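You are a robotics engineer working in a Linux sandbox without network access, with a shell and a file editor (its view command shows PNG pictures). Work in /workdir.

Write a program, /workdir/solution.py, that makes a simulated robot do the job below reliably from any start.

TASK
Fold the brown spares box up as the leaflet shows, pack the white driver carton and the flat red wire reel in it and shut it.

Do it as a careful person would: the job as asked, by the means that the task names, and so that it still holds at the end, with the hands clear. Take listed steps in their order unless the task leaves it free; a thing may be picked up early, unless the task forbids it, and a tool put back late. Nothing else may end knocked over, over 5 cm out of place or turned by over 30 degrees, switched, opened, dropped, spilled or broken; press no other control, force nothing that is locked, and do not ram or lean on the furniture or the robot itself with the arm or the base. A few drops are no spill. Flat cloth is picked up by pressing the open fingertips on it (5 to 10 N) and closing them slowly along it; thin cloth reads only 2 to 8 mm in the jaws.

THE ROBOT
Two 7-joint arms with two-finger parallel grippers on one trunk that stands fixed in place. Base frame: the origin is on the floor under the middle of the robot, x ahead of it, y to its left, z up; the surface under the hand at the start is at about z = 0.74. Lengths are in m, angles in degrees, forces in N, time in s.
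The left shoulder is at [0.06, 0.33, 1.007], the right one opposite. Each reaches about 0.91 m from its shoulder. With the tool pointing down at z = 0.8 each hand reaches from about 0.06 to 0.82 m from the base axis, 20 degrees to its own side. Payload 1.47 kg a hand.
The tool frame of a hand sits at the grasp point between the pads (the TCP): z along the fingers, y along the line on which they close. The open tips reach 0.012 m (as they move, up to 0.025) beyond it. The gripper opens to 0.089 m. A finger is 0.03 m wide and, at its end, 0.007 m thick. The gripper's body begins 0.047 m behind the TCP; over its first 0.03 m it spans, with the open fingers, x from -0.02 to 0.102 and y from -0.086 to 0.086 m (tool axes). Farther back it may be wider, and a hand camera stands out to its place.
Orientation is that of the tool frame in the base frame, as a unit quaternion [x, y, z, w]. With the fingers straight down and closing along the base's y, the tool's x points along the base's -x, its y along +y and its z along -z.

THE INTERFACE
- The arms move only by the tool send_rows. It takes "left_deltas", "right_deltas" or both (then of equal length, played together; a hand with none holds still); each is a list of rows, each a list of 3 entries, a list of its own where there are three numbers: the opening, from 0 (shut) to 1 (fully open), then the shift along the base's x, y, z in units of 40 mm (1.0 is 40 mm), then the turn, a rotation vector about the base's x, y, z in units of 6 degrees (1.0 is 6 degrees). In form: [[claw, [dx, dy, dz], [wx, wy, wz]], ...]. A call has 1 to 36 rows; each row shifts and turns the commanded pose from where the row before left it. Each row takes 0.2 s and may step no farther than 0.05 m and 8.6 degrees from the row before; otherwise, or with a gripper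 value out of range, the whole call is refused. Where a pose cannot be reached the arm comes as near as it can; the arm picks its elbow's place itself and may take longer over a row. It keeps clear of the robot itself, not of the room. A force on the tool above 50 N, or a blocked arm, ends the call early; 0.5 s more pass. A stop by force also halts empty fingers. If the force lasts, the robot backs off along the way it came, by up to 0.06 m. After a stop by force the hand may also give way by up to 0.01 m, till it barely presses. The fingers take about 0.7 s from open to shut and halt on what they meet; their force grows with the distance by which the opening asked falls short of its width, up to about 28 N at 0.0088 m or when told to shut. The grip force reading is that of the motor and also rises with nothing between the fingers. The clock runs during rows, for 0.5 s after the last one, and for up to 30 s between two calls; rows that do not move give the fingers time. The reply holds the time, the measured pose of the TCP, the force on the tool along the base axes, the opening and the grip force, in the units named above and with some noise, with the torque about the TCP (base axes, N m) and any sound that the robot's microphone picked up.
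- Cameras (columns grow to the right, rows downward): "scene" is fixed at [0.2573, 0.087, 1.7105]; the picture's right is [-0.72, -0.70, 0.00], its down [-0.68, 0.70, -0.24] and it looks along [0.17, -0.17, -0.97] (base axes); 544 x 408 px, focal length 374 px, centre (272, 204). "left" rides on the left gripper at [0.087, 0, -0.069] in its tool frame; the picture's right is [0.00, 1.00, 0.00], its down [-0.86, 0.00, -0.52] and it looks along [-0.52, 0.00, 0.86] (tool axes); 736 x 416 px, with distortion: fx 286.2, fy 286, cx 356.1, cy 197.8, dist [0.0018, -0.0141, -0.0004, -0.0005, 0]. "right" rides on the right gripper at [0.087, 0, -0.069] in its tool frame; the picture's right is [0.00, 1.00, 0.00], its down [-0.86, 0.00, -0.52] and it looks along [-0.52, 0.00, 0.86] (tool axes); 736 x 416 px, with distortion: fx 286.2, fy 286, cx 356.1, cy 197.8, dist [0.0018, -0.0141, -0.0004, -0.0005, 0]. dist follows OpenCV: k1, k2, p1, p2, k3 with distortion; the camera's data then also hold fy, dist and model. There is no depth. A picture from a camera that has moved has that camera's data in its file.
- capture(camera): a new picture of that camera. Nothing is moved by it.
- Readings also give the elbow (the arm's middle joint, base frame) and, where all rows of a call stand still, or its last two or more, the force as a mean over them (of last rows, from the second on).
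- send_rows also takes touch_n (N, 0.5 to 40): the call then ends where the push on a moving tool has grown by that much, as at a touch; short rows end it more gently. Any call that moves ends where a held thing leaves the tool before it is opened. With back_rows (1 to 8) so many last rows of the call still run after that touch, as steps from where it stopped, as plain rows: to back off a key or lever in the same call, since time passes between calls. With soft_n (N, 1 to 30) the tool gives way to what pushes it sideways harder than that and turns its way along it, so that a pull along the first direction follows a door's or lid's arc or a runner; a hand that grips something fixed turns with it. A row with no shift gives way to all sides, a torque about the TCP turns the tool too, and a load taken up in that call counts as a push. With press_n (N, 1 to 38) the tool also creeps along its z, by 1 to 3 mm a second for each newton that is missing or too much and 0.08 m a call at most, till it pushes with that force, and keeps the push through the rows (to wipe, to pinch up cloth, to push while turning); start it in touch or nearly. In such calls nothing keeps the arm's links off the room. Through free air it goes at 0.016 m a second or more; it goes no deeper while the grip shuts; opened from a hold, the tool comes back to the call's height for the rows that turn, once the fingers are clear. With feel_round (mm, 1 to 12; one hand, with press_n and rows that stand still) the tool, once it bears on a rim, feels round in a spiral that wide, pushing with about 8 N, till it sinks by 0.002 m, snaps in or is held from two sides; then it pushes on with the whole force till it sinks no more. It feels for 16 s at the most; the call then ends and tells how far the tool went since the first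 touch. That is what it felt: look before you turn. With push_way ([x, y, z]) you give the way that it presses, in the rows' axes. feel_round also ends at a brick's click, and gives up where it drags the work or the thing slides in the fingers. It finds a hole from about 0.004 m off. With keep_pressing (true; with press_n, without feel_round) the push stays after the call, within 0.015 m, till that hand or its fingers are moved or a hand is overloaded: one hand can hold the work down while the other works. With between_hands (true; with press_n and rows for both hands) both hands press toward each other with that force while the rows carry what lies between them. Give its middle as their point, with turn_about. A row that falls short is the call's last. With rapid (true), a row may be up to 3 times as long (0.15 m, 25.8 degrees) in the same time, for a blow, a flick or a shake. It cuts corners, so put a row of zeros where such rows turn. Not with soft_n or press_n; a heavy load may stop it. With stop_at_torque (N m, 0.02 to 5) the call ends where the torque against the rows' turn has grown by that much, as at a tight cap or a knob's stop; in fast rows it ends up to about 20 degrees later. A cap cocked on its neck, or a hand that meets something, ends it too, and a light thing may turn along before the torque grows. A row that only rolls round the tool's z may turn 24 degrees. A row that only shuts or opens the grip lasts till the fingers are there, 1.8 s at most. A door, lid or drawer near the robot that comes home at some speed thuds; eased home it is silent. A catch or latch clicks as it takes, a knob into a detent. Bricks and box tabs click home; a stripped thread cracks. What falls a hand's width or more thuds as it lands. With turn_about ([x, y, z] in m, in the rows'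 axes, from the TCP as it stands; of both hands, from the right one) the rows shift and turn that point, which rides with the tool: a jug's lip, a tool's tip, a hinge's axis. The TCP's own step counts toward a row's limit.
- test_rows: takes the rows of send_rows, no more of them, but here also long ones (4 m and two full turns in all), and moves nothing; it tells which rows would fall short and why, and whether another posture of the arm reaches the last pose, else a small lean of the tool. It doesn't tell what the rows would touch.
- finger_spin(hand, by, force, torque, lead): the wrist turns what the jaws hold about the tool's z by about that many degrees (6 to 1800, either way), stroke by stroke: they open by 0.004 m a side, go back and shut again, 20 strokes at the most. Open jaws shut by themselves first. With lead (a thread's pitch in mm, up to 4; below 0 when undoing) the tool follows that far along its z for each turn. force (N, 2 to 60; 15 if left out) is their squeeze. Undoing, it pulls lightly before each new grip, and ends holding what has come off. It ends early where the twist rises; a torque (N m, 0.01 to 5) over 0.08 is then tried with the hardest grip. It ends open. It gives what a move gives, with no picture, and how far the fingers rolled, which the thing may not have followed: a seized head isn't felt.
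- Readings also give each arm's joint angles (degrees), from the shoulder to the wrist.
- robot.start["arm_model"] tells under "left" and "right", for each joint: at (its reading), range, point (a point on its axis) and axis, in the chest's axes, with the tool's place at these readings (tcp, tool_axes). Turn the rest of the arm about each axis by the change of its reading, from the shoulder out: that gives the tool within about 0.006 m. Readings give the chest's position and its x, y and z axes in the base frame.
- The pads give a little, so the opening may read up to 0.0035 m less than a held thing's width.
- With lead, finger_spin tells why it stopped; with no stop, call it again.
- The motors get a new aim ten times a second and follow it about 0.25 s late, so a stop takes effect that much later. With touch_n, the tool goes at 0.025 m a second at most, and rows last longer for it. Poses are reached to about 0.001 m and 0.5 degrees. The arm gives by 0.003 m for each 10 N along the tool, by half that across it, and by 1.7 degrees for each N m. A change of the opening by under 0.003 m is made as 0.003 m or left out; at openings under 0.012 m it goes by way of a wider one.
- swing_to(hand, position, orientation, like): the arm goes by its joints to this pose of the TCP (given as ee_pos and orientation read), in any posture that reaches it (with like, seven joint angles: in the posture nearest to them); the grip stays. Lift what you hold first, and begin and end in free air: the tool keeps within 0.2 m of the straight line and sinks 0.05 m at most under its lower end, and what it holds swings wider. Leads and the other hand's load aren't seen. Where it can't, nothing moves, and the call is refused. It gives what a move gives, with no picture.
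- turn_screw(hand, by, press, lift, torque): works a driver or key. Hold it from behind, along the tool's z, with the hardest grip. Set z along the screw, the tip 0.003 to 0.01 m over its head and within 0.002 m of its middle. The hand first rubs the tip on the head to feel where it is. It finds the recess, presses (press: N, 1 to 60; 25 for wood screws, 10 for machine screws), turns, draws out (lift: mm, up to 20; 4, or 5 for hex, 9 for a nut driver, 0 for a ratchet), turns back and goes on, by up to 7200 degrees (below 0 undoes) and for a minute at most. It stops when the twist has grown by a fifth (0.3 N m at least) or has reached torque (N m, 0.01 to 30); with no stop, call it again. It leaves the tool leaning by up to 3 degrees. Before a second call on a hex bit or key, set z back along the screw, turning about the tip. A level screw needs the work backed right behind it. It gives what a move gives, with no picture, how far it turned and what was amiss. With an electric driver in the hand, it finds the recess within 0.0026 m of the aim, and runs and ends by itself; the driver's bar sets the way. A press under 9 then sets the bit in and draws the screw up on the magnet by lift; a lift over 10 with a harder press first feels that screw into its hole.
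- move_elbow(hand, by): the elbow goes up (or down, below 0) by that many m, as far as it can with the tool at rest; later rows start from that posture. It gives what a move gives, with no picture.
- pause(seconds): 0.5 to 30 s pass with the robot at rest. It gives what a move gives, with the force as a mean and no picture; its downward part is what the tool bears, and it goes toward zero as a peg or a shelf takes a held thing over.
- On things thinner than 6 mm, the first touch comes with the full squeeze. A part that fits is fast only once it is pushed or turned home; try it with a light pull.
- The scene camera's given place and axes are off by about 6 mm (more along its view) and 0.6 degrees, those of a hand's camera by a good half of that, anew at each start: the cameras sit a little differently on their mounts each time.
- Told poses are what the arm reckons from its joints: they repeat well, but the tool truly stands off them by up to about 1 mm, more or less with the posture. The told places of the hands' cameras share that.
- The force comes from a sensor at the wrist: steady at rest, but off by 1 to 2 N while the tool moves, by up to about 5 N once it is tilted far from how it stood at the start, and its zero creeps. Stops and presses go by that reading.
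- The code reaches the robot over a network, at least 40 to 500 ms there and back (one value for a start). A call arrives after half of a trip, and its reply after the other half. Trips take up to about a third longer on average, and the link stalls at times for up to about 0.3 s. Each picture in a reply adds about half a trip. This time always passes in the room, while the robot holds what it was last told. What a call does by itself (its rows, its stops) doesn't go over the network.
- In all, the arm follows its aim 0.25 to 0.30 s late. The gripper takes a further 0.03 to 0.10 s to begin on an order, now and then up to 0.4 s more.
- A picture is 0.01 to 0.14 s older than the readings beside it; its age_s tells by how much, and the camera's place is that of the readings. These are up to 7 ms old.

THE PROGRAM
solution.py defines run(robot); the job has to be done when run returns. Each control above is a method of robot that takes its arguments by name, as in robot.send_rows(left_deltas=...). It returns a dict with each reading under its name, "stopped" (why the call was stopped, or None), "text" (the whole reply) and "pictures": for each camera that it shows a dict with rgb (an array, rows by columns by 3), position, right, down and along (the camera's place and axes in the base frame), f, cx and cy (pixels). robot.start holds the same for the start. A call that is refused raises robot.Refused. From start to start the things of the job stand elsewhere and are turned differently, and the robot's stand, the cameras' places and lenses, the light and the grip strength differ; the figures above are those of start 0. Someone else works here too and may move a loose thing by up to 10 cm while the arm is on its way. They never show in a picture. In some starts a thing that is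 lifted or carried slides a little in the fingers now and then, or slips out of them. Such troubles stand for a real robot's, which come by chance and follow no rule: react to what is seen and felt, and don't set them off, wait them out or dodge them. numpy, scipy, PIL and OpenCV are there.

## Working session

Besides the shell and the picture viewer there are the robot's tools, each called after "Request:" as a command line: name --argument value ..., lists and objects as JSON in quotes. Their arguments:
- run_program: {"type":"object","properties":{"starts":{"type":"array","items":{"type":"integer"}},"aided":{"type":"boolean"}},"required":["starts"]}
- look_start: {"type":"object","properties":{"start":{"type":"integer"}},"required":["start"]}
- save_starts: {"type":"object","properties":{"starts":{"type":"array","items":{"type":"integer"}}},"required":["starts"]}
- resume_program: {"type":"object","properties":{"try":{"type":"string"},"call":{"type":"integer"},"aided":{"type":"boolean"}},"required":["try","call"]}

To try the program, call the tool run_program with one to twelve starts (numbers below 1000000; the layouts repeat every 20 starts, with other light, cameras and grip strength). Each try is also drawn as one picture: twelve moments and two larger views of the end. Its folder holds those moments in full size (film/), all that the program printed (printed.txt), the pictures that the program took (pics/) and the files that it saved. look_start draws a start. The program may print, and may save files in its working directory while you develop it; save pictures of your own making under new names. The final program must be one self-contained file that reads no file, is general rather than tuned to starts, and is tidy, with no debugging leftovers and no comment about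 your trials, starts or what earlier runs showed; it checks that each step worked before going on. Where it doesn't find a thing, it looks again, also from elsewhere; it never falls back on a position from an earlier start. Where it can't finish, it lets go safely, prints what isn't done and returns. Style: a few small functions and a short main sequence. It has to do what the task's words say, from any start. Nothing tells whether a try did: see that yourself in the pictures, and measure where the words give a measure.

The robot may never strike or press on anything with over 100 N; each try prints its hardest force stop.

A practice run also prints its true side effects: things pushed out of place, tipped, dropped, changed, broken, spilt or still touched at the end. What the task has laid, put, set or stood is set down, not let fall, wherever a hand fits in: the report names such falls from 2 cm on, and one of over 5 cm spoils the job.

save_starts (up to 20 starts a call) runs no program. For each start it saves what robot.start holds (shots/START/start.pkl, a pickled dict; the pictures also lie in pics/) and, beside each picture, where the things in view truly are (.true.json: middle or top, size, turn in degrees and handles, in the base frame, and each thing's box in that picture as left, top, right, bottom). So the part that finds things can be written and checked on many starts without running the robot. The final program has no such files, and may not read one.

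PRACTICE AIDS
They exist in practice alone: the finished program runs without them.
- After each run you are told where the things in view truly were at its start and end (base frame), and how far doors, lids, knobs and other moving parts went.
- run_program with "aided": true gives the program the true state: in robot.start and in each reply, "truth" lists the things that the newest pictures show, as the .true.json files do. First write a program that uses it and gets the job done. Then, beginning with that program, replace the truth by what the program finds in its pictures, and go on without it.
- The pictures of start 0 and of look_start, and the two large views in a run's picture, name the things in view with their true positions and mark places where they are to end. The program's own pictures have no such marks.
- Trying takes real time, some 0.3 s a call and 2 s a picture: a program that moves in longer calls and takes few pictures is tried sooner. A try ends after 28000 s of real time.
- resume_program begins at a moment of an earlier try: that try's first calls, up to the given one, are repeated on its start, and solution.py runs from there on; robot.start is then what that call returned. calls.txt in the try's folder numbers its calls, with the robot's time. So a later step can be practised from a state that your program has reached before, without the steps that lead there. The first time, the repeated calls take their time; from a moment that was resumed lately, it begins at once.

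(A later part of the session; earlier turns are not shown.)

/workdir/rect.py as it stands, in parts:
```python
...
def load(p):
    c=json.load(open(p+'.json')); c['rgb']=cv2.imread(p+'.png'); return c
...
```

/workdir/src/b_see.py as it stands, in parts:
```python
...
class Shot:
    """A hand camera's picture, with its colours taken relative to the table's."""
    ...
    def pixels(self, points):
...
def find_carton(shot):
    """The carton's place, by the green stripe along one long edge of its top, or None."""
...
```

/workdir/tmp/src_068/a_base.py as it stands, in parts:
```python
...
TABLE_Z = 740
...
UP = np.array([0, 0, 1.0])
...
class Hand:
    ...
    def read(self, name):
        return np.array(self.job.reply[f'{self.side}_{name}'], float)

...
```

```bash
cd /workdir && sed -n 1,420p src/c_steps.py
```

```text
# ---------------------------------------------------------------- the job's state

FINDERS = {'reel': find_reel, 'carton': find_carton}
ITEM_WIDTH = 52
PACKING_Y = 115
FELT_EDGE = 192


class Job:
    def __init__(self, robot):
        self.robot, self.reply = robot, robot.start
        self.left, self.right = Hand(self, 'left'), Hand(self, 'right')
        self.box, self.goal, self.angles, self.items = None, None, {}, {}
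        self.clicks, self.edges, self.searched = 0, [], False

    def call(self, control, **arguments):
        reply = getattr(self.robot, control)(**arguments)
        self.reply = {**self.reply, **reply}
        self.clicks += str(reply.get('heard')).count('click')
        return reply

    def loose(self):
        """The angles of the panels whose lean changes by itself."""
        names = ('floor', 'back wall') if 'inner wall' in self.angles else ('near side', 'far side')
        return {name: self.angles.get(name, 0) for name in names}

    def hinge(self, name):
        return self.box.child(*PANELS[name][1])


def stand_by(hand):
    hand.rise(120)
    hand.go(BASE.tips((430, 330 * hand.sign, 230), tool(0), hand.gap))
    hand.tuck_elbow()


def survey(job, shift=0):
    """Pictures of the whole table from both hands."""
    for hand in (job.left, job.right):
        hand.tuck_elbow()
        hand.rise(300)
        hand.swing(BASE.tips((440, 180 * hand.sign + shift, 310), tool(0, 30, 180)))
        hand.grip(0)
    return [job.left.shot(), job.right.shot()]


def search(job, what, find):
    """What `find` makes of the table, looked at from several places if need be."""
    for shift in (0, 120, -80):
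        shots = survey(job, shift)
        found = find(shots)
        if found:
            return found, shots
    raise Trouble(f'the {what} is nowhere to be seen')


def search_box(job):
    job.box, shots = search(job, 'box', lambda shots: find_box(shots, job.angles))
    return shots


def find_item(name, shots):
    return next(filter(None, map(FINDERS[name], shots)), None)


def search_item(job, name):
    return search(job, name, lambda shots: find_item(name, shots))[0]


def refit(job, shot, guesses, shifts=(0,)):
    """Take over the box's best fit to the picture, from these guesses at its loose creases."""
    fits = [fit_box([shot], job.box.child(0, y), {**job.angles, **guess}, guess)
            for guess in guesses for y in shifts]
    place, angles, score = max(fits, key=lambda fit: fit[2])
    if score < (150 if job.searched else 320):
        raise Trouble('the box is not where it was')
    job.box, job.angles = place, angles


def look(job, hand, name):
    """Find the box again from above; returns the angle of the named crease."""
    hand.rise(170)
    shot = hand.shot()
    refit(job, shot, [job.loose()])
    refit(job, shot, [{**job.loose(), name: fit_angle(shot, job.box, {name: 0, **job.angles}, name)}])
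    return job.angles[name]


# ---------------------------------------------------------------- carrying

def sight(job, name, twist):
    """Hover over an item until it is seen to lie still under the hand; returns the grasp."""
    hand = job.left
    for _ in range(5):
        place, carton = job.items[name], job.items['carton']
        if name == 'reel':
            bearing = np.degrees(np.arctan2(carton.y - place.y, carton.x - place.x))
            place = place._replace(yaw=twist + (bearing if place.distance(carton) < 130 else 0))
        grasp = place._replace(yaw=wrap(place.yaw, 180))
        hand.rise(120)
        hand.go(grasp.tips((0, 0, 130), tool(0), 84))
        seen = FINDERS[name](hand.shot())
        job.items[name] = seen or search_item(job, name)
        if seen and seen.distance(place) < 25:
            turn = wrap(seen.yaw - grasp.yaw, 180) if name == 'carton' else 0
            return seen._replace(yaw=grasp.yaw + turn)
    raise Trouble(f'the {name} could not be sighted')


def carry(job, name, grasp, goal, height):
    """Pick an item up, take it to the goal and set it down; if that fails, bring it back."""
    hand = job.left

    def at(place, z, gap=ITEM_WIDTH - 10):
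        return place.tips((0, 0, z), tool(0), ITEM_WIDTH)._replace(gap=gap)

    def held():
        return abs(hand.opening() - ITEM_WIDTH) < 5
    hand.go(at(grasp, 70, 84))
    if hand.feel(at(grasp, 4, 84), 8, step=3):
        return
    hand.grip(ITEM_WIDTH - 10)
    before = goal.child(0, 150) if height > 40 and goal.distance(grasp) > 180 else grasp
    try:
        for pose in (at(grasp, 26), at(before, 26), at(before, height), at(goal, height)):
            if held():
                hand.go(pose, step=25)
        if held():
            hand.lower(at(goal, 22))
            job.items[name] = goal
    except Trouble:
        hand.rise(height)
        hand.go(at(grasp, height), at(grasp, 26), step=15)
        raise
    finally:
        if held():
            hand.feel(hand.aim(-hand.tip()[2] * UP))
        hand.grip(ITEM_WIDTH + 16)


def put(job, name, goal, height, margin):
    """Bring an item to the goal and see that it lies there."""
    for twist in (0, 0, 0, 45, -45, 90, 0):
        grasp = sight(job, name, twist)
        askew = abs(wrap(grasp.yaw - goal.yaw, 180)) if name == 'carton' else 0
        if max(grasp.distance(goal), askew) < margin:
            return
        carry(job, name, grasp, goal, height)
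    raise Trouble(f'the {name} could not be moved')


# ---------------------------------------------------------------- the work place

def calibrate(job):
    """Find the blank, and true each hand's camera on it from four sides."""
    search_box(job)
    for hand, other, y in ((job.left, job.right, max(job.box.y, -30)), (job.right, job.left, job.box.y - 50)):
        stand_by(other)
        shots = []
        for x, side, heading in ((0, -50, -90), (45, -60, 0), (45, 60, 0), (0, 90, 90)):
            hand.go(BASE.tips((job.box.x + x, y + side, 190), tool(heading)))
            shots.append(hand.shot())
        job.box = fit_mount(shots, find_box(shots, {}) or job.box)


def work_shape():
    """The blank's outline, and the lanes off it that the fingers and cameras use."""
    lanes = [((146, 20), (182, 20)), ((-146, -115), (170, -115)),
             ((0, 190), (0, 226)), ((80, 190), (75, 240))]
    blank = outlines(BASE, {'near side': 90})[:, ::4, :2]
    return np.vstack([*blank, *(np.linspace(*lane, 5) for lane in lanes)])


def clear_place(job):
    """Choose a place where both hands have room round the blank, and set the items aside."""
    for _ in range(4):
        shots = search_box(job)
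        for name in FINDERS:
            job.items[name] = find_item(name, shots) or search_item(job, name)
        blocked = clutter(shots) & ~np.bool_(footprint(job.box, 14))
        blocked &= ~disc(job.items['carton'], 75) & ~disc(job.items['reel'], 55)
        job.goal = goal = job.goal or best_spot(walled(blocked), work_shape(), 10, Place(445, 20, 0),
                                                ((365, 500), (0, 30)))
        in_way = [name for name, place in job.items.items() if place.y < goal.y + 285]
        if not in_way:
            return
        stand_by(job.right)
        for name in in_way:
            other, = (place for key, place in job.items.items() if key != name)
            spot = best_spot(blocked | disc(other, 40), np.zeros((1, 2)), 75,
                             Place(goal.x - 70, goal.y + (420 if name == 'reel' else 300), 0),
                             ((320, 480), (goal.y + 305, 600)))
            put(job, name, spot, 26, 15)
    raise Trouble('the items are still in the way')


# ---------------------------------------------------------------- folding

def hold_down(job, hand, y, lean, force=35):
    """Pin the card to the table at y, and keep pressing while the other hand works."""
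    def at(z):
        return job.box.tips((0, y, z), tool(0, lean))
    if hand.pressing:
        return
    hand.rise()
    hand.go(at(120), at(70))
    hand.lower(at(16))
    if not hand.feel(at(-5)):
        raise Trouble('the box could not be held down')
    hand.go(hand.aim(-0.48 * force * UP), step=2)
    hand.push(force, -UP, still=8, keep_pressing=True)


def pry(hand, hinge, length, heading, force, arc):
    """Lift a flat panel by pressing on its cut edge; true if the edge came along."""
    corner, inward = (-15 * cos(heading), 0), hinge.way([-1, 0, 0])
    sag = inward[0] * UP  # the arm dips as it pushes away from the trunk

    def at(x, z):
        return hinge.tips((x, 0, z), tool(heading), 0, corner)
    hand.go(at(length + 6, 25))
    hand.lower(at(length + 6, 7))
    hand.feel(at(length + 6, -6))
    table = hand.tip()[2]
    hand.go(hand.aim(0.7 * UP), hand.aim(0.7 * UP + 14 * inward), step=1, touch_n=5)
    down = (table - 0.2 - hand.tip()[2]) * UP
    hand.go(hand.aim(down), hand.aim(down + 2 * inward))
    hand.push(force, inward, hand.aim(sag), step=0.3, still=5)
    hand.job.edges.append(hand.tip(corner))
    hand.push(force, inward, *(hand.aim(hinge.way([cos(a) - 1, 0, sin(a)]) * length)
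                               for a in np.linspace(0, arc, 17)[1:]))
    load = hand.read('ft_force')
    hand.go(at(length + 8, 0.6 * length), step=10)
    return (hand.read('ft_force') - load) @ inward > 1.5


def bend(hand, hinge, length, heading, top, dwell):
    """Get under a lifted panel and bend it over to the top angle, which sets its crease."""
    def at(x, z):
        return hinge.tips((x, 0, z + 1.5), tool(heading), 0, (-15 * cos(heading), 0))

    def behind(a):
        if a < 90:
            return at((length - 2) * cos(a) + 1.5 * sin(a), max(2, length * sin(a) - 11 - 12 * cos(a)))
        return at((length - 11) * cos(a) + 1.5 * sin(a), (length - 11) * sin(a) - 1.5 * cos(a))
    hand.go(at(length + 7, 15))
    hand.go(at(length + 7, 3), step=4)
    hand.go(*map(behind, np.linspace(20, top, top // 8)), step=8, still=3)
    if dwell:
        hand.push(9, hinge.way([-sin(top), 0, cos(top)]), still=10)
        hand.job.call('pause', seconds=dwell)
    out = 30 if top > 90 else length + 7
    hand.go(*map(behind, range(top - 15, 89, -15)), at(out, length - 11), at(out, 110), step=15)


def fold_panel(job, hand, name, length, top, least, heading=180, force=12, dwell=0, arcs=(50,)):
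    """Fold a panel up until it is seen to rest at the least angle or more."""
    for count in range(7):
        hand.rise()
        hand.go(job.hinge(name).tips((20 if heading else -30, 0, 170), tool(heading)))
        angle = look(job, hand, name)
        if angle >= least:
            return
        hinge = job.hinge(name)
        hand.go(hinge.tips((length + 21, 0, 120), tool(heading)))
        lifted = angle > 12
        if not lifted:
            for arc in arcs:
                lifted = pry(hand, hinge, length, heading, force + count % 3, arc)
        if lifted:
            bend(hand, hinge, length, heading, top + (4 if angle > least - 15 else 0), dwell)
            job.angles[name] = least + 4
    raise Trouble(f'the {name} does not stay up')


def turn_round(job, y):
    """Roll the right hand by way of the quarter turn that its wrist allows."""
    job.right.go(job.box.tips((0, y, 130), tool(90)))


def straddle(hand, place, z, gap):
    """Come down with the open fingers either side of a standing panel."""
    def at(height):
        return place.tips((0, 0, height), tool(0))._replace(gap=gap)
    hand.go(at(110), at(z + 45))
    hand.lower(at(z))


def pinch(hand, place, z, name):
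    hand.shape(place.tips((0, 0, z), tool(0)), step=4, still=4)
    if not 1.5 < hand.opening() < 5:
        raise Trouble(f'the {name} is not in the fingers')


def fold_near_side(job):
    stand_by(job.right)
    hold_down(job, job.left, 62, 30)
    fold_panel(job, job.right, 'near side', 55, 138, 80, force=14, dwell=20)


def slide_blank(job):
    """Take the blank by its near side and slide it to the work place."""
    hand = job.right
    stand_by(job.left)
    hand.go(job.box.tips((-60, 0, 170), tool(90)))
    look(job, hand, 'near side')
    straddle(hand, job.box.child(-95, 0, 90), 15, 50)
    pinch(hand, job.box.child(-91.5, 0, 90), 15, 'near side')
    drawn_in = job.box._replace(x=min(job.box.x - 15, job.goal.x))
    hand.go(*(place.tips((-91.5, 0, 15), tool(90)) for place in (drawn_in, job.goal)),
            step=12, turn=3, still=2)
    hand.grip(40)
    job.box = job.goal
    hand.rise()
    hand.go(job.box.tips((0, -80, 170), tool(90)))
    look(job, hand, 'near side')
    if job.box.distance(job.goal) > 15:
        raise Trouble('the blank did not come along')


def turn_outward(job):
    """Pin the blank with the left hand and roll the right one round for the far side."""
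    if not job.left.pressing:
        turn_round(job, -130)
        job.right.go(job.box.tips((80, -130, 170), tool(180)))
        hold_down(job, job.left, 62, 30)


def fold_far_side(job):
    turn_outward(job)
    fold_panel(job, job.right, 'far side', 55, 138, 80, force=14, dwell=20)


def half_finger(axes, way):
    """How far the shut fingers stand out from their middle in this direction."""
    x, y, _ = abs(axes.inv().apply(way))
    return max(15 * x + 6 * y, 8 * x + 13 * y)


def fold_ear(job, hand, side, end, heading):
    """Sweep an ear in round its side's end until it nearly lies against the side."""
    s, t = (-1 if side == 'near' else 1), (-1 if end == 'back' else 1)
    name, axes = f'{side} {end} ear', tool(heading, 6 * s, 0)

    def at(a, shift=(0, 0, 0)):
        along, face = vec(-s * sin(a), t * cos(a), 0), vec(-s * cos(a), -t * sin(a), 0)
        behind = 38 * along - (1.5 + half_finger(axes, face)) * face
        height = np.interp(a, (0, 105, 162), (16, 25, 14))  # rising keeps the ear off the floor
        return job.box.tips(vec(93 * s, 73 * t, height) + behind + shift, axes)
    for _ in range(3):
        hand.go(at(0, (22 * s, 0, 100)), at(0, (22 * s, 0, 56)))
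        hand.lower(at(0, (22 * s, 0, 0)))
        hand.go(*map(at, np.linspace(0, 162, 15)), step=12, still=3)
        hand.go(*map(at, range(142, 60, -20)), at(65, (0, 0, 90)), step=20)
        job.angles[name] = 88
        if look(job, hand, name) > 45:
            return
    raise Trouble(f'the {name} does not stay in')


def straighten_side(job, s, heading):
    """Tip a side back upright, until its ears stand on the floor."""
    def at(out, z):
        axes = tool(heading)
        return job.box.tips((s * (93 + half_finger(axes, [1, 0, 0]) + out), 45, z), axes)
    job.left.go(at(22, 110), at(22, 35), at(6, 35), step=20)
    job.left.feel(at(-8, 35), 6)
    job.left.go(at(12, 35), at(12, 110), step=25)


def fold_back_ears(job):
    turn_outward(job)
    fold_ear(job, job.right, 'far', 'back', 180)
    turn_round(job, -140)
    fold_ear(job, job.right, 'near', 'back', 0)


def hold_floor(job):
    """Change over: the right hand pins the floor and the left one is free to work."""
    if not job.right.pressing:
        job.right.go(job.box.tips((0, -150, 170), tool(0, -30)))
        job.left.rise()
        job.left.go(job.box.tips((0, 170, 140), tool(45)))
        hold_down(job, job.right, -20, -30, 30)


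def fold_front_ears(job):
    hold_floor(job)
    for side, s, heading in (('far', 1, 125), ('near', -1, 45)):
        fold_ear(job, job.left, side, 'front', heading)
        straighten_side(job, s, heading)


def raise_front_wall(job):
    """Crease the inner wall, and by it as a handle lift the front wall."""
    hand = job.left
    hold_floor(job)
    job.edges = []
    fold_panel(job, hand, 'wall top', 59, 125, 53, heading=0, arcs=(65, 65))
    if job.edges:
        job.box = job.box.child(0, np.clip(job.box.local(job.edges[0])[1] - FELT_EDGE, -3, 3))
    straddle(hand, job.box.child(0, 150), 25, 70)
    pinch(hand, job.box.child(0, 134), 25, 'inner wall')
    hand.go(*(job.box.tips((0, 80 + 54 * cos(a), 25 + 50 * sin(a)), tool(0))
              for a in np.linspace(7.5, 75, 10)), step=8, still=2)
    hand.shape(hand.aim(job.box.way([0, 25, 0]), 80), step=5, still=2)
    hand.rise(125)
    job.angles['front wall'] = 34


def outside(job, y, z, lean, gap):
    """The left hand over the front wall, with the tip of its outer finger at y and z."""
    return job.box.tips((0, y, z), tool(0, lean), gap, (0, -gap / 2))


def roll_inner_wall(job):
    """Stand the front wall up with one finger and roll the inner wall over the ears with the other."""
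    hand = job.left
    hand.go(outside(job, 195, 110, 25, 48), outside(job, 195, 48, 25, 48))
    hand.shape(outside(job, 130, 48, 25, 48), outside(job, 79.5, 48, 25, 48), step=6)
```

```bash
cd /workdir && sed -n 420,1000p src/c_steps.py; cat bd
```

```text
    hand.shape(outside(job, 130, 48, 25, 48), outside(job, 79.5, 48, 25, 48), step=6)
    hand.shape(outside(job, 79, 47, 15, 48), outside(job, 78.5, 45, 5, 48), step=2, turn=2)
    for gap, z in ((48, 38), (46, 30), (39, 23), (31, 17.5), (24, 15)):
        hand.shape(outside(job, 78.5, z, 0, gap), step=2, turn=2)


def squeeze_inner_wall(job):
    """Squeeze the inner wall upright; rocking the hand lifts its tabs over the floor."""
    hand = job.left

    def shut(lean, width):
        return outside(job, 78.5, 15, lean, width)._replace(gap=0)
    for _ in range(4):
        width = hand.opening()
        hand.shape(outside(job, 78.5, 15, -6, width + 5), shut(-6, width), turn=3, still=3)
        hand.shape(shut(12, width - 6), turn=2, still=1)
        hand.grip(22)
        hand.shape(outside(job, 79, 15, 0, 22), shut(0, 10), turn=3, still=3)
        if hand.opening() < 11:
            return
    raise Trouble('the inner wall does not go upright')


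def seat_tabs(job):
    """Press on the front wall's top, so that the tabs go home in their slots."""
    hand = job.left

    def at(z, gap):
        return job.box.tips((0, 73, z), tool(0), gap)
    hand.grip(24)
    hand.shape(at(80, 24), at(72, 0), step=10)
    hand.feel(at(50, 0))
    hand.go(hand.aim(-13 * UP), step=1.5, still=3)
    hand.rise(80)


def lock_front_wall(job):
    hold_floor(job)
    for _ in range(4):
        if job.clicks < 2:
            roll_inner_wall(job)
            squeeze_inner_wall(job)
            seat_tabs(job)
    if job.clicks < 2:
        raise Trouble('the tabs did not click into their slots')
    job.angles.update({'near side': 90, 'far side': 90, 'front wall': 90, 'wall top': 88, 'inner wall': 92})


def hold_front_wall(job):
    hand = job.left
    hand.rise()
    straddle(hand, job.box.child(0, 73), 30, 44)
    hand.shape(job.box.tips((0, 73, 17), tool(0), 16), step=4)
    if not 8 < hand.grip(0) < 11:
        raise Trouble('the front wall is not in the fingers')


def hold_lid(job):
    """Pin the lid to the table with the left hand."""
    if not job.left.pressing:
        job.left.grip(30)
        hold_down(job, job.left, -165, 20)


def ray(angle):
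    return vec(0, cos(angle), sin(angle))


def behind_lid(job, point, gap=0, depth=7):
    """The right hand leaning back, with the tip of the finger nearer the box at this point."""
    return job.box.tips(point, tool(0, -35), gap, (0, -gap / 2 - depth))


def raise_lid(job, radius, top):
    """Get under the lid at this radius from the back wall's crease and push it up; returns the way."""
    way = [behind_lid(job, point) for point in ((0, -335, 150), (0, -335, 13))]
    way += [behind_lid(job, vec(0, -76.5, 1.5) + radius * ray(180 - a)) for a in np.linspace(3, top, 16)]
    job.right.tuck_elbow()
    for pose in way[:2]:
        job.right.go(pose)
        job.right.tuck_elbow()
    job.right.go(*way[2:], step=12, still=5)
    return way


def lift_flap(job):
    """Slide the box along to give the lid room, and lift the flap's edge off the table."""
    job.right.rise()
    job.right.go(job.box.tips((0, -250, 150), tool(0)))
    hold_front_wall(job)
    job.box = job.goal._replace(y=PACKING_Y)
    job.left.go(job.box.tips((0, 73, 17), tool(0), 10)._replace(gap=0), step=10, turn=3)
    hold_lid(job)
    fold_panel(job, job.right, 'flap', 46, 60, 18, heading=0)


def fold_back_wall(job):
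    """Push the back wall up by the lid, which sets its crease, and let it down again."""
    hold_front_wall(job)
    way = raise_lid(job, 226, 96)
    for pose in (*way[-4:3:-3], way[0]):
        job.right.go(pose, step=20)
        job.right.tuck_elbow()
    job.angles['back wall'] = 26
    job.right.go(job.box.tips((-30, -200, 200), tool(0)))
    if look(job, job.right, 'back wall') < 10:
        raise Trouble('the back wall has not taken its crease')


def fold_wings(job):
    hold_lid(job)
    job.angles.update({'floor': 26, 'back wall': 0})
    fold_panel(job, job.right, 'flap', 46, 120, 50, heading=0)
    fold_panel(job, job.right, 'near wing', 47.5, 166, 82)
    turn_round(job, -310)
    fold_panel(job, job.right, 'far wing', 47.5, 166, 82)
    turn_round(job, -310)


def overlook(job):
    """Look at the box from above with the left hand; returns how far its floor is tipped."""
    job.left.rise(150)
    job.left.go(job.box.tips((20, -30, 200), tool(0)))
    refit(job, job.left.shot(), [{'floor': 27, 'back wall': 0}, {'floor': 0, 'back wall': 28}])
    return job.angles['floor']


def right_box(job):
    """Pinning the lid has tipped the box back; press its floor down on the table again."""
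    hand = job.left
    stand_by(job.right)
    for _ in range(4):
        tilt = overlook(job)
        if tilt < 6:
            return
        way = [job.box.tips(vec(0, -76.5, 5) + 70 * ray(a), tool(-90)) for a in (tilt + 25, tilt / 2, 0)]
        hand.go(job.box.tips((0, -30, 160), tool(-90)), way[0])
        hand.go(*way[1:], step=3, still=2, touch_n=10)
    raise Trouble('the box does not stand on its floor')


# ---------------------------------------------------------------- packing and shutting

def pack(job):
    for name, x in (('carton', -35), ('reel', 42)):
        put(job, name, job.box.child(x, 0), 76, 7)


def tuck_lid(job):
    """Push the lid over against the left hand, which then tucks the flap in."""
    left, right, hinge = job.left, job.right, vec(0, -76.5, 56.5)

    def front(point, lean):
        return job.box.tips(point, tool(90, lean), 30, (-15, 0))

    def on_lid(a, out=55, down=0):
        point = hinge + out * ray(a) + ray(a + 90) * (1.5 + max(0, 6 * sin(a - 35)))
        return behind_lid(job, point - down * UP, 60, 0)
    left.go(front((0, 100, 120), 30), front((0, 100, 35), 30))
    left.go(front((0, 78.5, 35), 30), step=5)
    raise_lid(job, 178, 90)
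    right.shape(on_lid(75, 130), on_lid(72, 110), on_lid(72, 80), *map(on_lid, (70, 55, 45, 35, 25)),
                step=5, touch_n=15)
    crease = hinge + 143.5 * ray(26)
    left.go(front((0, 115, 45), 30), front((0, 115, 92), 10), step=20)
    left.go(*(front(crease + 46 * ray(a) - 10 * UP, 10) for a in range(-21, -70, -8)),
            front((0, 63, 66), 10), step=6, still=2)
    right.go(on_lid(25, down=16), step=1.5, touch_n=18, still=2)
    left.go(front((0, 100, 80), 10), front((0, 150, 140), 10), step=10)
    right.go(on_lid(25, down=26.5), step=1.5, touch_n=15, still=2)
    right.shape(right.aim(job.box.way([0, -15, 25])), step=5)


def press_lid(job):
    """Press the tucked lid's front down level with the walls; true if it gets there."""
    def at(z):
        return job.box.tips((0, 45, z), tool(0))
    job.left.go(at(120), at(80))
    job.left.feel(at(57), 12)
    level = job.left.tip()[2] < 62
    job.left.rise()
    return level


def shut_lid(job):
    overlook(job)
    for _ in range(4):
        tuck_lid(job)
        stand_by(job.right)
        job.left.go(job.box.tips((-20, 0, 220), tool(0, 20, 180)))
        refit(job, job.left.shot(), [{'back wall': 88, 'lid': 90}, {'back wall': 50, 'lid': 42}], (0, 15))
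        if job.angles['back wall'] + job.angles['lid'] > 172 and press_lid(job):
            return
    raise Trouble('the lid does not stay shut')


def let_go(job):
    for hand in (job.right, job.left):
        try:
            hand.grip(min(hand.opening() + 20, OPEN) if hand.opening() > 1 else 0)
            hand.rise(200)
        except (Trouble, job.robot.Refused):
            print(f'The {hand.side} hand could not be lifted clear.')


def attempt(job, step):
    """Do a step; after a trouble, let go, find the box again and try anew."""
    for count in range(4):
        job.searched = count > 0
        try:
            if job.searched:
                let_go(job)
                search_box(job)
            step(job)
            return True
        except (Trouble, job.robot.Refused) as reason:
            print(f'Trouble: {reason}.')
    return False


STEPS = [calibrate, clear_place, fold_near_side, slide_blank, fold_far_side, fold_back_ears,
         fold_front_ears, raise_front_wall, lock_front_wall, lift_flap, fold_back_wall,
         fold_wings, right_box, pack, shut_lid]


def run(robot):
    job = Job(robot)
    for index, step in enumerate(STEPS):
        if not attempt(job, step):
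            print('Not done:', ', '.join(later.__name__.replace('_', ' ') for later in STEPS[index:]))
            break
    else:
        print('The box is folded, packed and shut.')
    let_go(job)
#!/usr/bin/env python3
"""bd [last] | bd RUN first [last] | bd final"""
import sys,glob,json,py_compile
a=sys.argv[1:]; src=''.join(open(f'/workdir/src/{f}.py').read() for f in ('a_base','b_see','c_steps')); cfg={}
if a!=['final']:
    if len(a)==1: cfg['last']=int(a[0])
    if len(a)>=2:
        d=(glob.glob(f'/workdir/runs/{a[0]}') or sorted(glob.glob(f'/workdir/runs/{a[0]}*')))[-1]
        l=[l for l in open(d+'/printed.txt') if l.startswith(f'#STEP {a[1]} ')][0].split(' ',4)
        cfg={'first':int(a[1]),'call':int(l[3]),'state':json.loads(l[4])}
        if len(a)>2: cfg['last']=int(a[2])
        print(d.split('/')[-1],'call',cfg['call'])
    src+=f'\n_CFG = {cfg!r}\n'+open('/workdir/src/dbg.py').read()
open('/workdir/solution.py','w').write(src); py_compile.compile('/workdir/solution.py',doraise=True)
```

```bash
cd /workdir && cat tmp/t11.py; python3 tmp/t11.py 075 | head -80; cat tmp/t12.py; cat src/dbg.py
```

```text
import glob,re,sys,collections
rows=collections.defaultdict(list)
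for d in sum((sorted(glob.glob(f'/workdir/runs/{p}*')) for p in sys.argv[1:]),[]):
    L=open(d+'/printed.txt').read().split('\n'); name=None;k=0
    for i,l in enumerate(L):
        m=re.search(r'fit_angle (.*) [-\d.]+$',l)
        if m: name=m[1];k=0
        if 'feel<pry' in l:
            def z(l): 
                m=re.search(r'\[ *(\S+) +(\S+) +(\S+) *\] F\[ *(\S+) +(\S+) +(\S+) *\]',l); return (float(m[3]),float(m[6])) if m else (0,0)
            res='S' if any('limit' in x for x in L[i:i+6]) else L[i+6].split()[-1][0]
            t,f=z(l); k+=1
            rows[name+str(k)].append(f"{res}{z(L[i+2])[0]-t:+.1f}/{z(L[i+3])[0]-t:+.1f}/{z(L[i+3])[1]-f:.0f}")
for k,v in rows.items(): print(k,' '.join(v))
near side1 F+0.0/+0.2/7 T+0.3/+0.3/6 T-0.2/-0.1/7 T-0.3/-0.2/3 T-0.1/+0.2/7 S-0.1/+0.1/0 T+0.0/+0.0/1
far side1 T+0.2/+2.0/-2 T-0.1/+1.4/0 T+0.2/+2.1/-0 T+0.7/+3.1/-0 T+0.1/+1.1/0
wall top1 F-0.1/+0.0/2 F-0.2/-0.1/3 T+0.0/+0.1/4 F-0.1/-0.1/5 F+0.2/-0.1/3
wall top2 T+0.2/+0.0/4 T+0.3/+0.2/2 T-0.2/-0.2/5 T+0.0/+0.1/5 T-0.2/-0.2/5
flap1 T-0.1/-0.1/4 T+0.0/-0.1/3 T-0.2/-0.1/4 T+0.0/+0.1/-0 T+0.1/+0.2/4
near wing1 T-0.1/-0.2/4 T-0.1/+0.2/6 T+0.0/+0.1/5 T-0.1/+0.0/5 T-0.2/-0.1/6
far wing1 T+0.2/+1.0/0 T-0.1/+1.6/0 T-0.2/+1.0/0 T-0.1/+1.1/0 T+0.0/+1.5/0
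import sys,glob,pickle,json,cv2,numpy as np
from multiprocessing import Pool
exec(''.join(open(f'/workdir/src/{f}.py').read() for f in ('a_base','b_see','c_steps')))
cv2.setNumThreads(1)
def one(i):
    S=pickle.load(open(f'/workdir/shots/{i}/start.pkl','rb')); t={}; seen={}
    for c in ('scene','left','right'):
        d=json.load(open(f'/workdir/shots/{i}/pics/000_{c}.true.json')); d=d if isinstance(d,list) else d.get('things',d)
        seen[c]={x['name'] for x in d}
        for x in d: t[x['name']]=x
    b=t['brown spares box']; box=Place(b['centre'][0]*1000,b['centre'][1]*1000,wrap(b['yaw']-180)); out=f'{i}'
    shots=[]
    for c in ('left','right'):
        sh=Shot(S['pictures'][c],np.zeros(6)); shots.append(sh)
        card,light,tint=sh.maps(2,sh.card,sh.light,sh.red+sh.yellow); inside=cv2.erode(footprint(box),np.ones((15,15)))>0
        inside&=light>3.5; ring=(footprint(box,30)>0)&~(footprint(box,10)>0)&(light>3.5)
        if inside.sum()>4000 and ring.sum()>2000:
            out+=f" | {c[0]} card {np.median(card[inside]):.2f} tint {np.median(tint[inside]):.2f} tab {np.median(card[ring]):.2f} L {np.exp(np.median(light[inside])):3.0f}/{np.exp(np.median(light[ring])):3.0f}"
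        else: out+=f" | {c[0]} -"+' '*37
    f=find_box(shots,{})
    out+=f" box {f.distance(box):.0f}/{wrap(f.yaw-box.yaw):.0f}" if f else ' box None'
    for n,k in (('reel','flat red wire reel'),('carton','white driver carton')):
        p=FINDERS[n](shots[0]); tr=Place(t[k]['centre'][0]*1000,t[k]['centre'][1]*1000,0) if k in t else None
        out+=f" {n[0]} "+(f"{p.distance(tr):.0f}" if p and tr else 'MISS' if k in seen['left'] else '-')
    return out
if __name__=='__main__':
    with Pool(2) as P:
        for o in P.map(one,[*range(3000,3020),*range(4000,4020)]): print(o)


# ================================================================ development only
import sys as _sys, json as _json
np.set_printoptions(precision=1, suppress=True, linewidth=220)
_AB = {'right side':'near side','left side':'far side','right back ear':'near back ear','left back ear':'far back ear','right front ear':'near front ear','left front ear':'far front ear','right lid wing':'near wing','left lid wing':'far wing','lid flap':'flap'}
_ini = lambda n: ''.join(w[0] for w in n.split()) + ('l' if n == 'flap' else '')
class _Spy:
    def __init__(s, robot):
        s.r = robot; s.start = robot.start; s.Refused = robot.Refused; s.n = _CFG.get('call', 0); s.job = None; s.truth = {}; s.seen = {}
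    def __getattr__(s, name):
        def call(**kw):
            r = getattr(s.r, name)(**kw); s.n += 1
            f = _sys._getframe(1); st = []
            while f and f.f_code.co_name != 'run': st.append(f.f_code.co_name); f = f.f_back
            st = [x for x in st if x not in ('g', 'call', 'peek', 'send', 'go', '<lambda>', '<listcomp>', 'shape')]
            out = f"{s.n} {'<'.join(st[:2])}"
            if name == 'capture':
                s.truth = {t['name'].replace('brown spares box', '').strip() or 'box': t for t in r.get('truth', [])}
                if s.truth:
                    out += ' TRUE ' + ' '.join(f"{_ini(_AB.get(k, k))}={v['now']:.{int(k in ('wall top', 'inner wall'))}f}" for k, v in sorted(s.truth.items()) if 'now' in v and abs(v['now']) > 1.4 and not ('ear' in k and 84 < v['now'] < 92))
                    out += ''.join(f" {k[-6:]}({v['centre'][0]*1000:.0f},{v['centre'][1]*1000:.0f},{wrap(v['yaw']-180):.1f}{', tilt %s' % v['tilt'] if v.get('tilt') else ''})" for k, v in s.truth.items() if k == 'box' or k in ('white driver carton', 'flat red wire reel') and ('sight' in st or 'shut_lid' in st or 'survey' in st))
                    for k, v in s.truth.items():
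                        if 'leaflet' in k or 'shirt' in k:
                            c = np.array(v['centre']) * 1000; o = s.seen.setdefault(k, c)
                            if np.linalg.norm(c - o) > 1.5: out += f' MOVED {k[-7:]} {c - o}'; s.seen[k] = c
                if s.job.box and {'look', 'overlook', 'shut_lid'} & set(st):
                    import pickle; pic = dict(r['pictures'][kw['camera']]); pic['rgb'] = cv2.imencode('.png', np.uint8(pic['rgb']))[1]
                    with open('looks.pkl', 'ab') as f: pickle.dump((s.n, st, pic, getattr(s.job, kw['camera']).mount.copy(), tuple(s.job.box), dict(s.job.angles), _sys._getframe(3).f_locals.get('name'), s.truth), f)
            elif name != 'pause':
                side = kw.get('hand') or ('left' if 'left_deltas' in kw else 'right'); h = getattr(s.job, side); s.job.reply = {**s.job.reply, **r}
                b = s.job.box if s.job.box and 'near side' in s.job.angles or 'fold_panel' in st or 'pry' in st or 'bend' in st else BASE
                out += f" {side[0]} {b.local(h.tip())} F{rotation(-b.yaw*UP).apply(h.read('ft_force'))} g{h.opening():.1f}"
                if 'swing' in st or name == 'move_elbow' or h.read('elbow')[1] < -0.39: out += f" q{np.int32(h.read('joint angles'))} E{h.read('elbow')[1]*1000:.0f}"
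                if r['stopped']: out += ' STOP ' + r['stopped'].split(': ', 1)[-1][:44].replace('the force on the tool changed by as much as ', 'touch')
                for l in r['text'].split('\n'):
                    if 'heard' in l or 'short by' in l: out += ' <<' + l.replace('hand out of reach, approached as far as the arm can', '')[:150]
            if name in ('capture', 'pause') and 'heard' in r['text']: out += ' <<' + [l for l in r['text'].split('\n') if 'heard' in l][0]
            print('   ' + ' '.join(out.split()))
            return r
        return call
_fmt = lambda p: '(%.1f,%.1f,%.1f)' % tuple(p)
def _wrap_fn(name, show):
    fn = globals()[name]
    def g(*a, **k):
        r = fn(*a, **k); print(' *', name, show(r, *a)); return r
    g.__name__ = name; globals()[name] = g
_wrap_fn('fit_box', lambda r, *a: f"{_fmt(r[0])} {r[2]:.0f} " + ' '.join(f"{_ini(k)}={r[1][k]:.0f}" for k in (a[3] if len(a) > 3 else ()) if r[1].get(k)))
_wrap_fn('fit_angle', lambda r, *a: f'{a[3]} {r}')
_wrap_fn('fit_mount', lambda r, *a: f'{_fmt(r)} {a[0][0].mount*[1,1,1,10,10,10]}')
_wrap_fn('best_spot', lambda r, *a: _fmt(r))
_wrap_fn('sight', lambda r, *a: f'{a[1]} {_fmt(r)}')
_wrap_fn('pry', lambda r, *a: r)
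def peek(hand, cam=None): hand.job.robot.capture(camera=cam or hand.side)
def peeking(hand):
    send = hand.send
    def g(*a): r = send(*a); peek(hand); return r
    hand.send = g
_run = run
def run(robot):
    spy = _Spy(robot); global Job, STEPS
    J = Job
    def make(r):
        j = spy.job = J(r); st = _CFG.get('state')
        if st:
            j.box = Place(*st['box']); j.goal = st['goal'] and Place(*st['goal']); j.angles = st['angles']; j.items = {k: Place(*v) for k, v in st['items'].items()}
            for h, m, g in zip((j.left, j.right), st['mounts'], st['gaps'] or [0 if h.read('gripper_force') > 10 else h.gap for h in (j.left, j.right)]): h.mount[:] = m; h.gap = g
            j.clicks = st.get('clicks', 0); j.left.pressing, j.right.pressing = st.get('pressing', (False, False))
        return j
    Job = make
    def logged(i, step):
        def g(j):
            print('#STEP', i, step.__name__, spy.n, _json.dumps({'goal': j.goal and list(map(float, j.goal)), 'box': j.box and list(map(float, j.box)), 'angles': {k: float(v) for k, v in j.angles.items()}, 'items': {k: list(map(float, v)) for k, v in j.items.items()}, 'mounts': [j.left.mount.tolist(), j.right.mount.tolist()], 'clicks': j.clicks, 'pressing': [j.left.pressing, j.right.pressing], 'gaps': [float(j.left.gap), float(j.right.gap)]}))
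            step(j)
        g.__name__ = step.__name__
        return g
    STEPS = [logged(i, f) for i, f in enumerate(STEPS)][_CFG.get('first', 0):_CFG.get('last', 99) + 1]
    try: _run(spy)
    finally: print(' ' * 2500)
```

```bash
cd /workdir && cp -r src tmp/src_075 && python3 - <<'E'
p='src/c_steps.py'; s=open(p).read()
s=s.replace("sag = inward[0] * UP  #","sag = 1.4 * inward[0] * UP  #")
s=s.replace('"""Pinning the lid has tipped the box back; press its floor down on the table again."""','"""Pinning the lid may tip the box back; press its floor down on the table again."""')
s=s.replace("    if job.edges:\n        job.box =","    if job.edges:  # the felt edge trues the box's place\n        job.box =")
open(p,'w').write(s)
E
cat > tmp/t13.py <<'E'
import sys,glob,pickle,json,cv2,numpy as np
exec(''.join(open(f'/workdir/src/{f}.py').read() for f in ('a_base','b_see','c_steps')))
tiles=[]
for i in [*range(3000,3020),*range(4000,4020)]:
    S=pickle.load(open(f'/workdir/shots/{i}/start.pkl','rb'))
    d=json.load(open(f'/workdir/shots/{i}/pics/000_left.true.json')); d=d if isinstance(d,list) else d.get('things',d)
    t={x['name']:x for x in d}
    if 'white driver carton' not in t: continue
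    sh=Shot(S['pictures']['left'],np.zeros(6))
    if find_carton(sh): continue
    c=np.array(t['white driver carton']['centre'])*1000-TABLE_Z*UP
    x,y=sh.pixels(c[None]); x,y=int(x[0]),int(y[0])
    im=cv2.copyMakeBorder(np.uint8(S['pictures']['left']['rgb'])[...,::-1].copy(),200,200,200,200,cv2.BORDER_CONSTANT,value=(255,0,255))
    x=np.clip(x,-100,836); y=np.clip(y,-100,516)
    crop=im[y+200-80:y+200+80,x+200-100:x+200+100].copy()
    cv2.putText(crop,str(i),(3,14),0,0.5,(0,255,255),1)
    tiles.append(crop); print(i,c.round(),x,y)
while len(tiles)%6: tiles.append(np.zeros_like(tiles[0]))
cv2.imwrite('/workdir/tmp/carton_miss.png',np.vstack([np.hstack(tiles[k:k+6]) for k in range(0,len(tiles),6)]))
E
python3 tmp/t13.py
```

```text
3000 [403. 142.   8.] 326 -40
3002 [354. 113.   8.] 265 -87
3003 [314. 166.   8.] 313 17
3004 [400. 123.   8.] 301 -100
3005 [301.  95.   8.] 298 -38
3006 [335. 160.   8.] 307 -82
3007 [329. 162.   8.] 306 32
3008 [311. 187.   8.] 356 -4
3011 [301. 177.   8.] 286 -100
3013 [315. 125.   8.] 315 -17
3015 [330. 243.   8.] 283 12
3016 [335. 154.   8.] 323 23
4003 [314. 166.   8.] 333 5
4005 [301.  95.   8.] 366 -54
4006 [335. 160.   8.] 378 1
4007 [329. 162.   8.] 366 -1
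4011 [301. 177.   8.] 333 -10
4013 [315. 125.   8.] 386 -46
4015 [330. 243.   8.] 236 -43
4016 [335. 154.   8.] 363 3
4018 [347. 224.   8.] 171 -100
```

View /workdir/tmp/carton_miss.png

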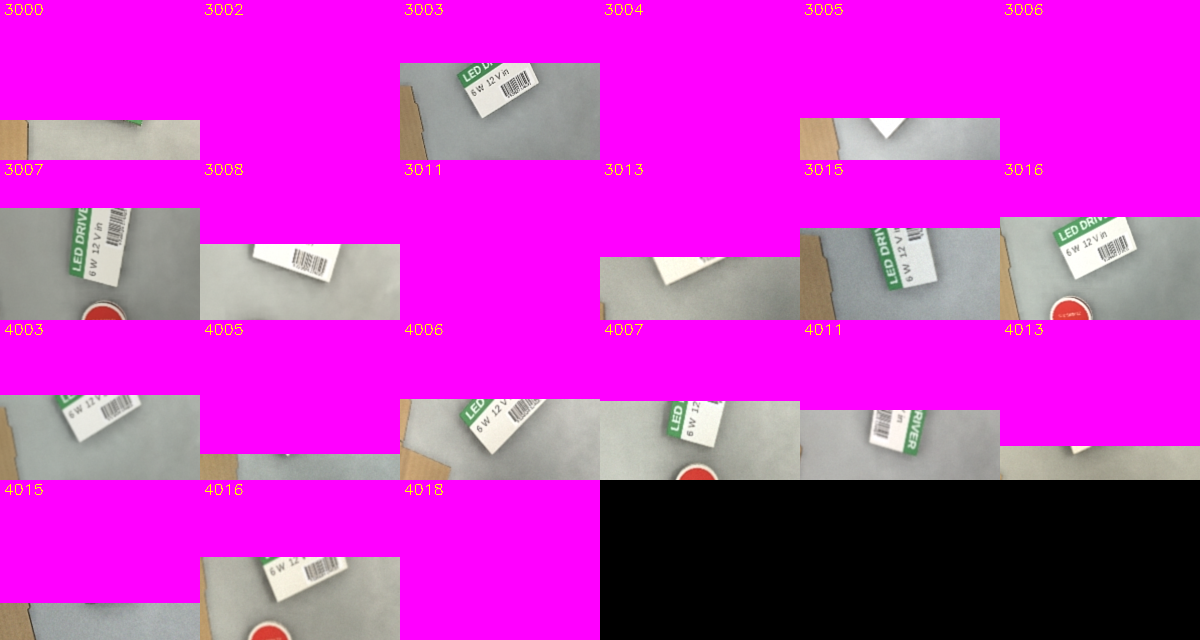

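```bash
cd /workdir && ./bd final && wc solution.py && grep -nE "truth|open\(|pickle|print\(|#" solution.py; awk 'length>110' solution.py; python3 -m pyflakes solution.py 2>&1 | head
```

```text
 1139  5618 45721 solution.py
26:# ---------------------------------------------------------------- geometry
86:# ---------------------------------------------------------------- hands
215:# ---------------------------------------------------------------- the blank
265:# ---------------------------------------------------------------- seeing
389:def footprint(place, margin=0):
487:# ---------------------------------------------------------------- the job's state
575:# ---------------------------------------------------------------- carrying
638:# ---------------------------------------------------------------- the work place
666:        blocked = clutter(shots) & ~np.bool_(footprint(job.box, 14))
683:# ---------------------------------------------------------------- folding
703:    sag = 1.4 * inward[0] * UP  # the arm dips as it pushes away from the trunk
834:        height = np.interp(a, (0, 105, 162), (16, 25, 14))  # rising keeps the ear off the floor
886:    if job.edges:  # the felt edge trues the box's place
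1047:# ---------------------------------------------------------------- packing and shutting
1108:            print(f'The {hand.side} hand could not be lifted clear.')
1122:            print(f'Trouble: {reason}.')
1135:            print('Not done:', ', '.join(later.__name__.replace('_', ' ') for later in STEPS[index:]))
1138:        print('The box is folded, packed and shut.')
python3.13: No module named pyflakes
```

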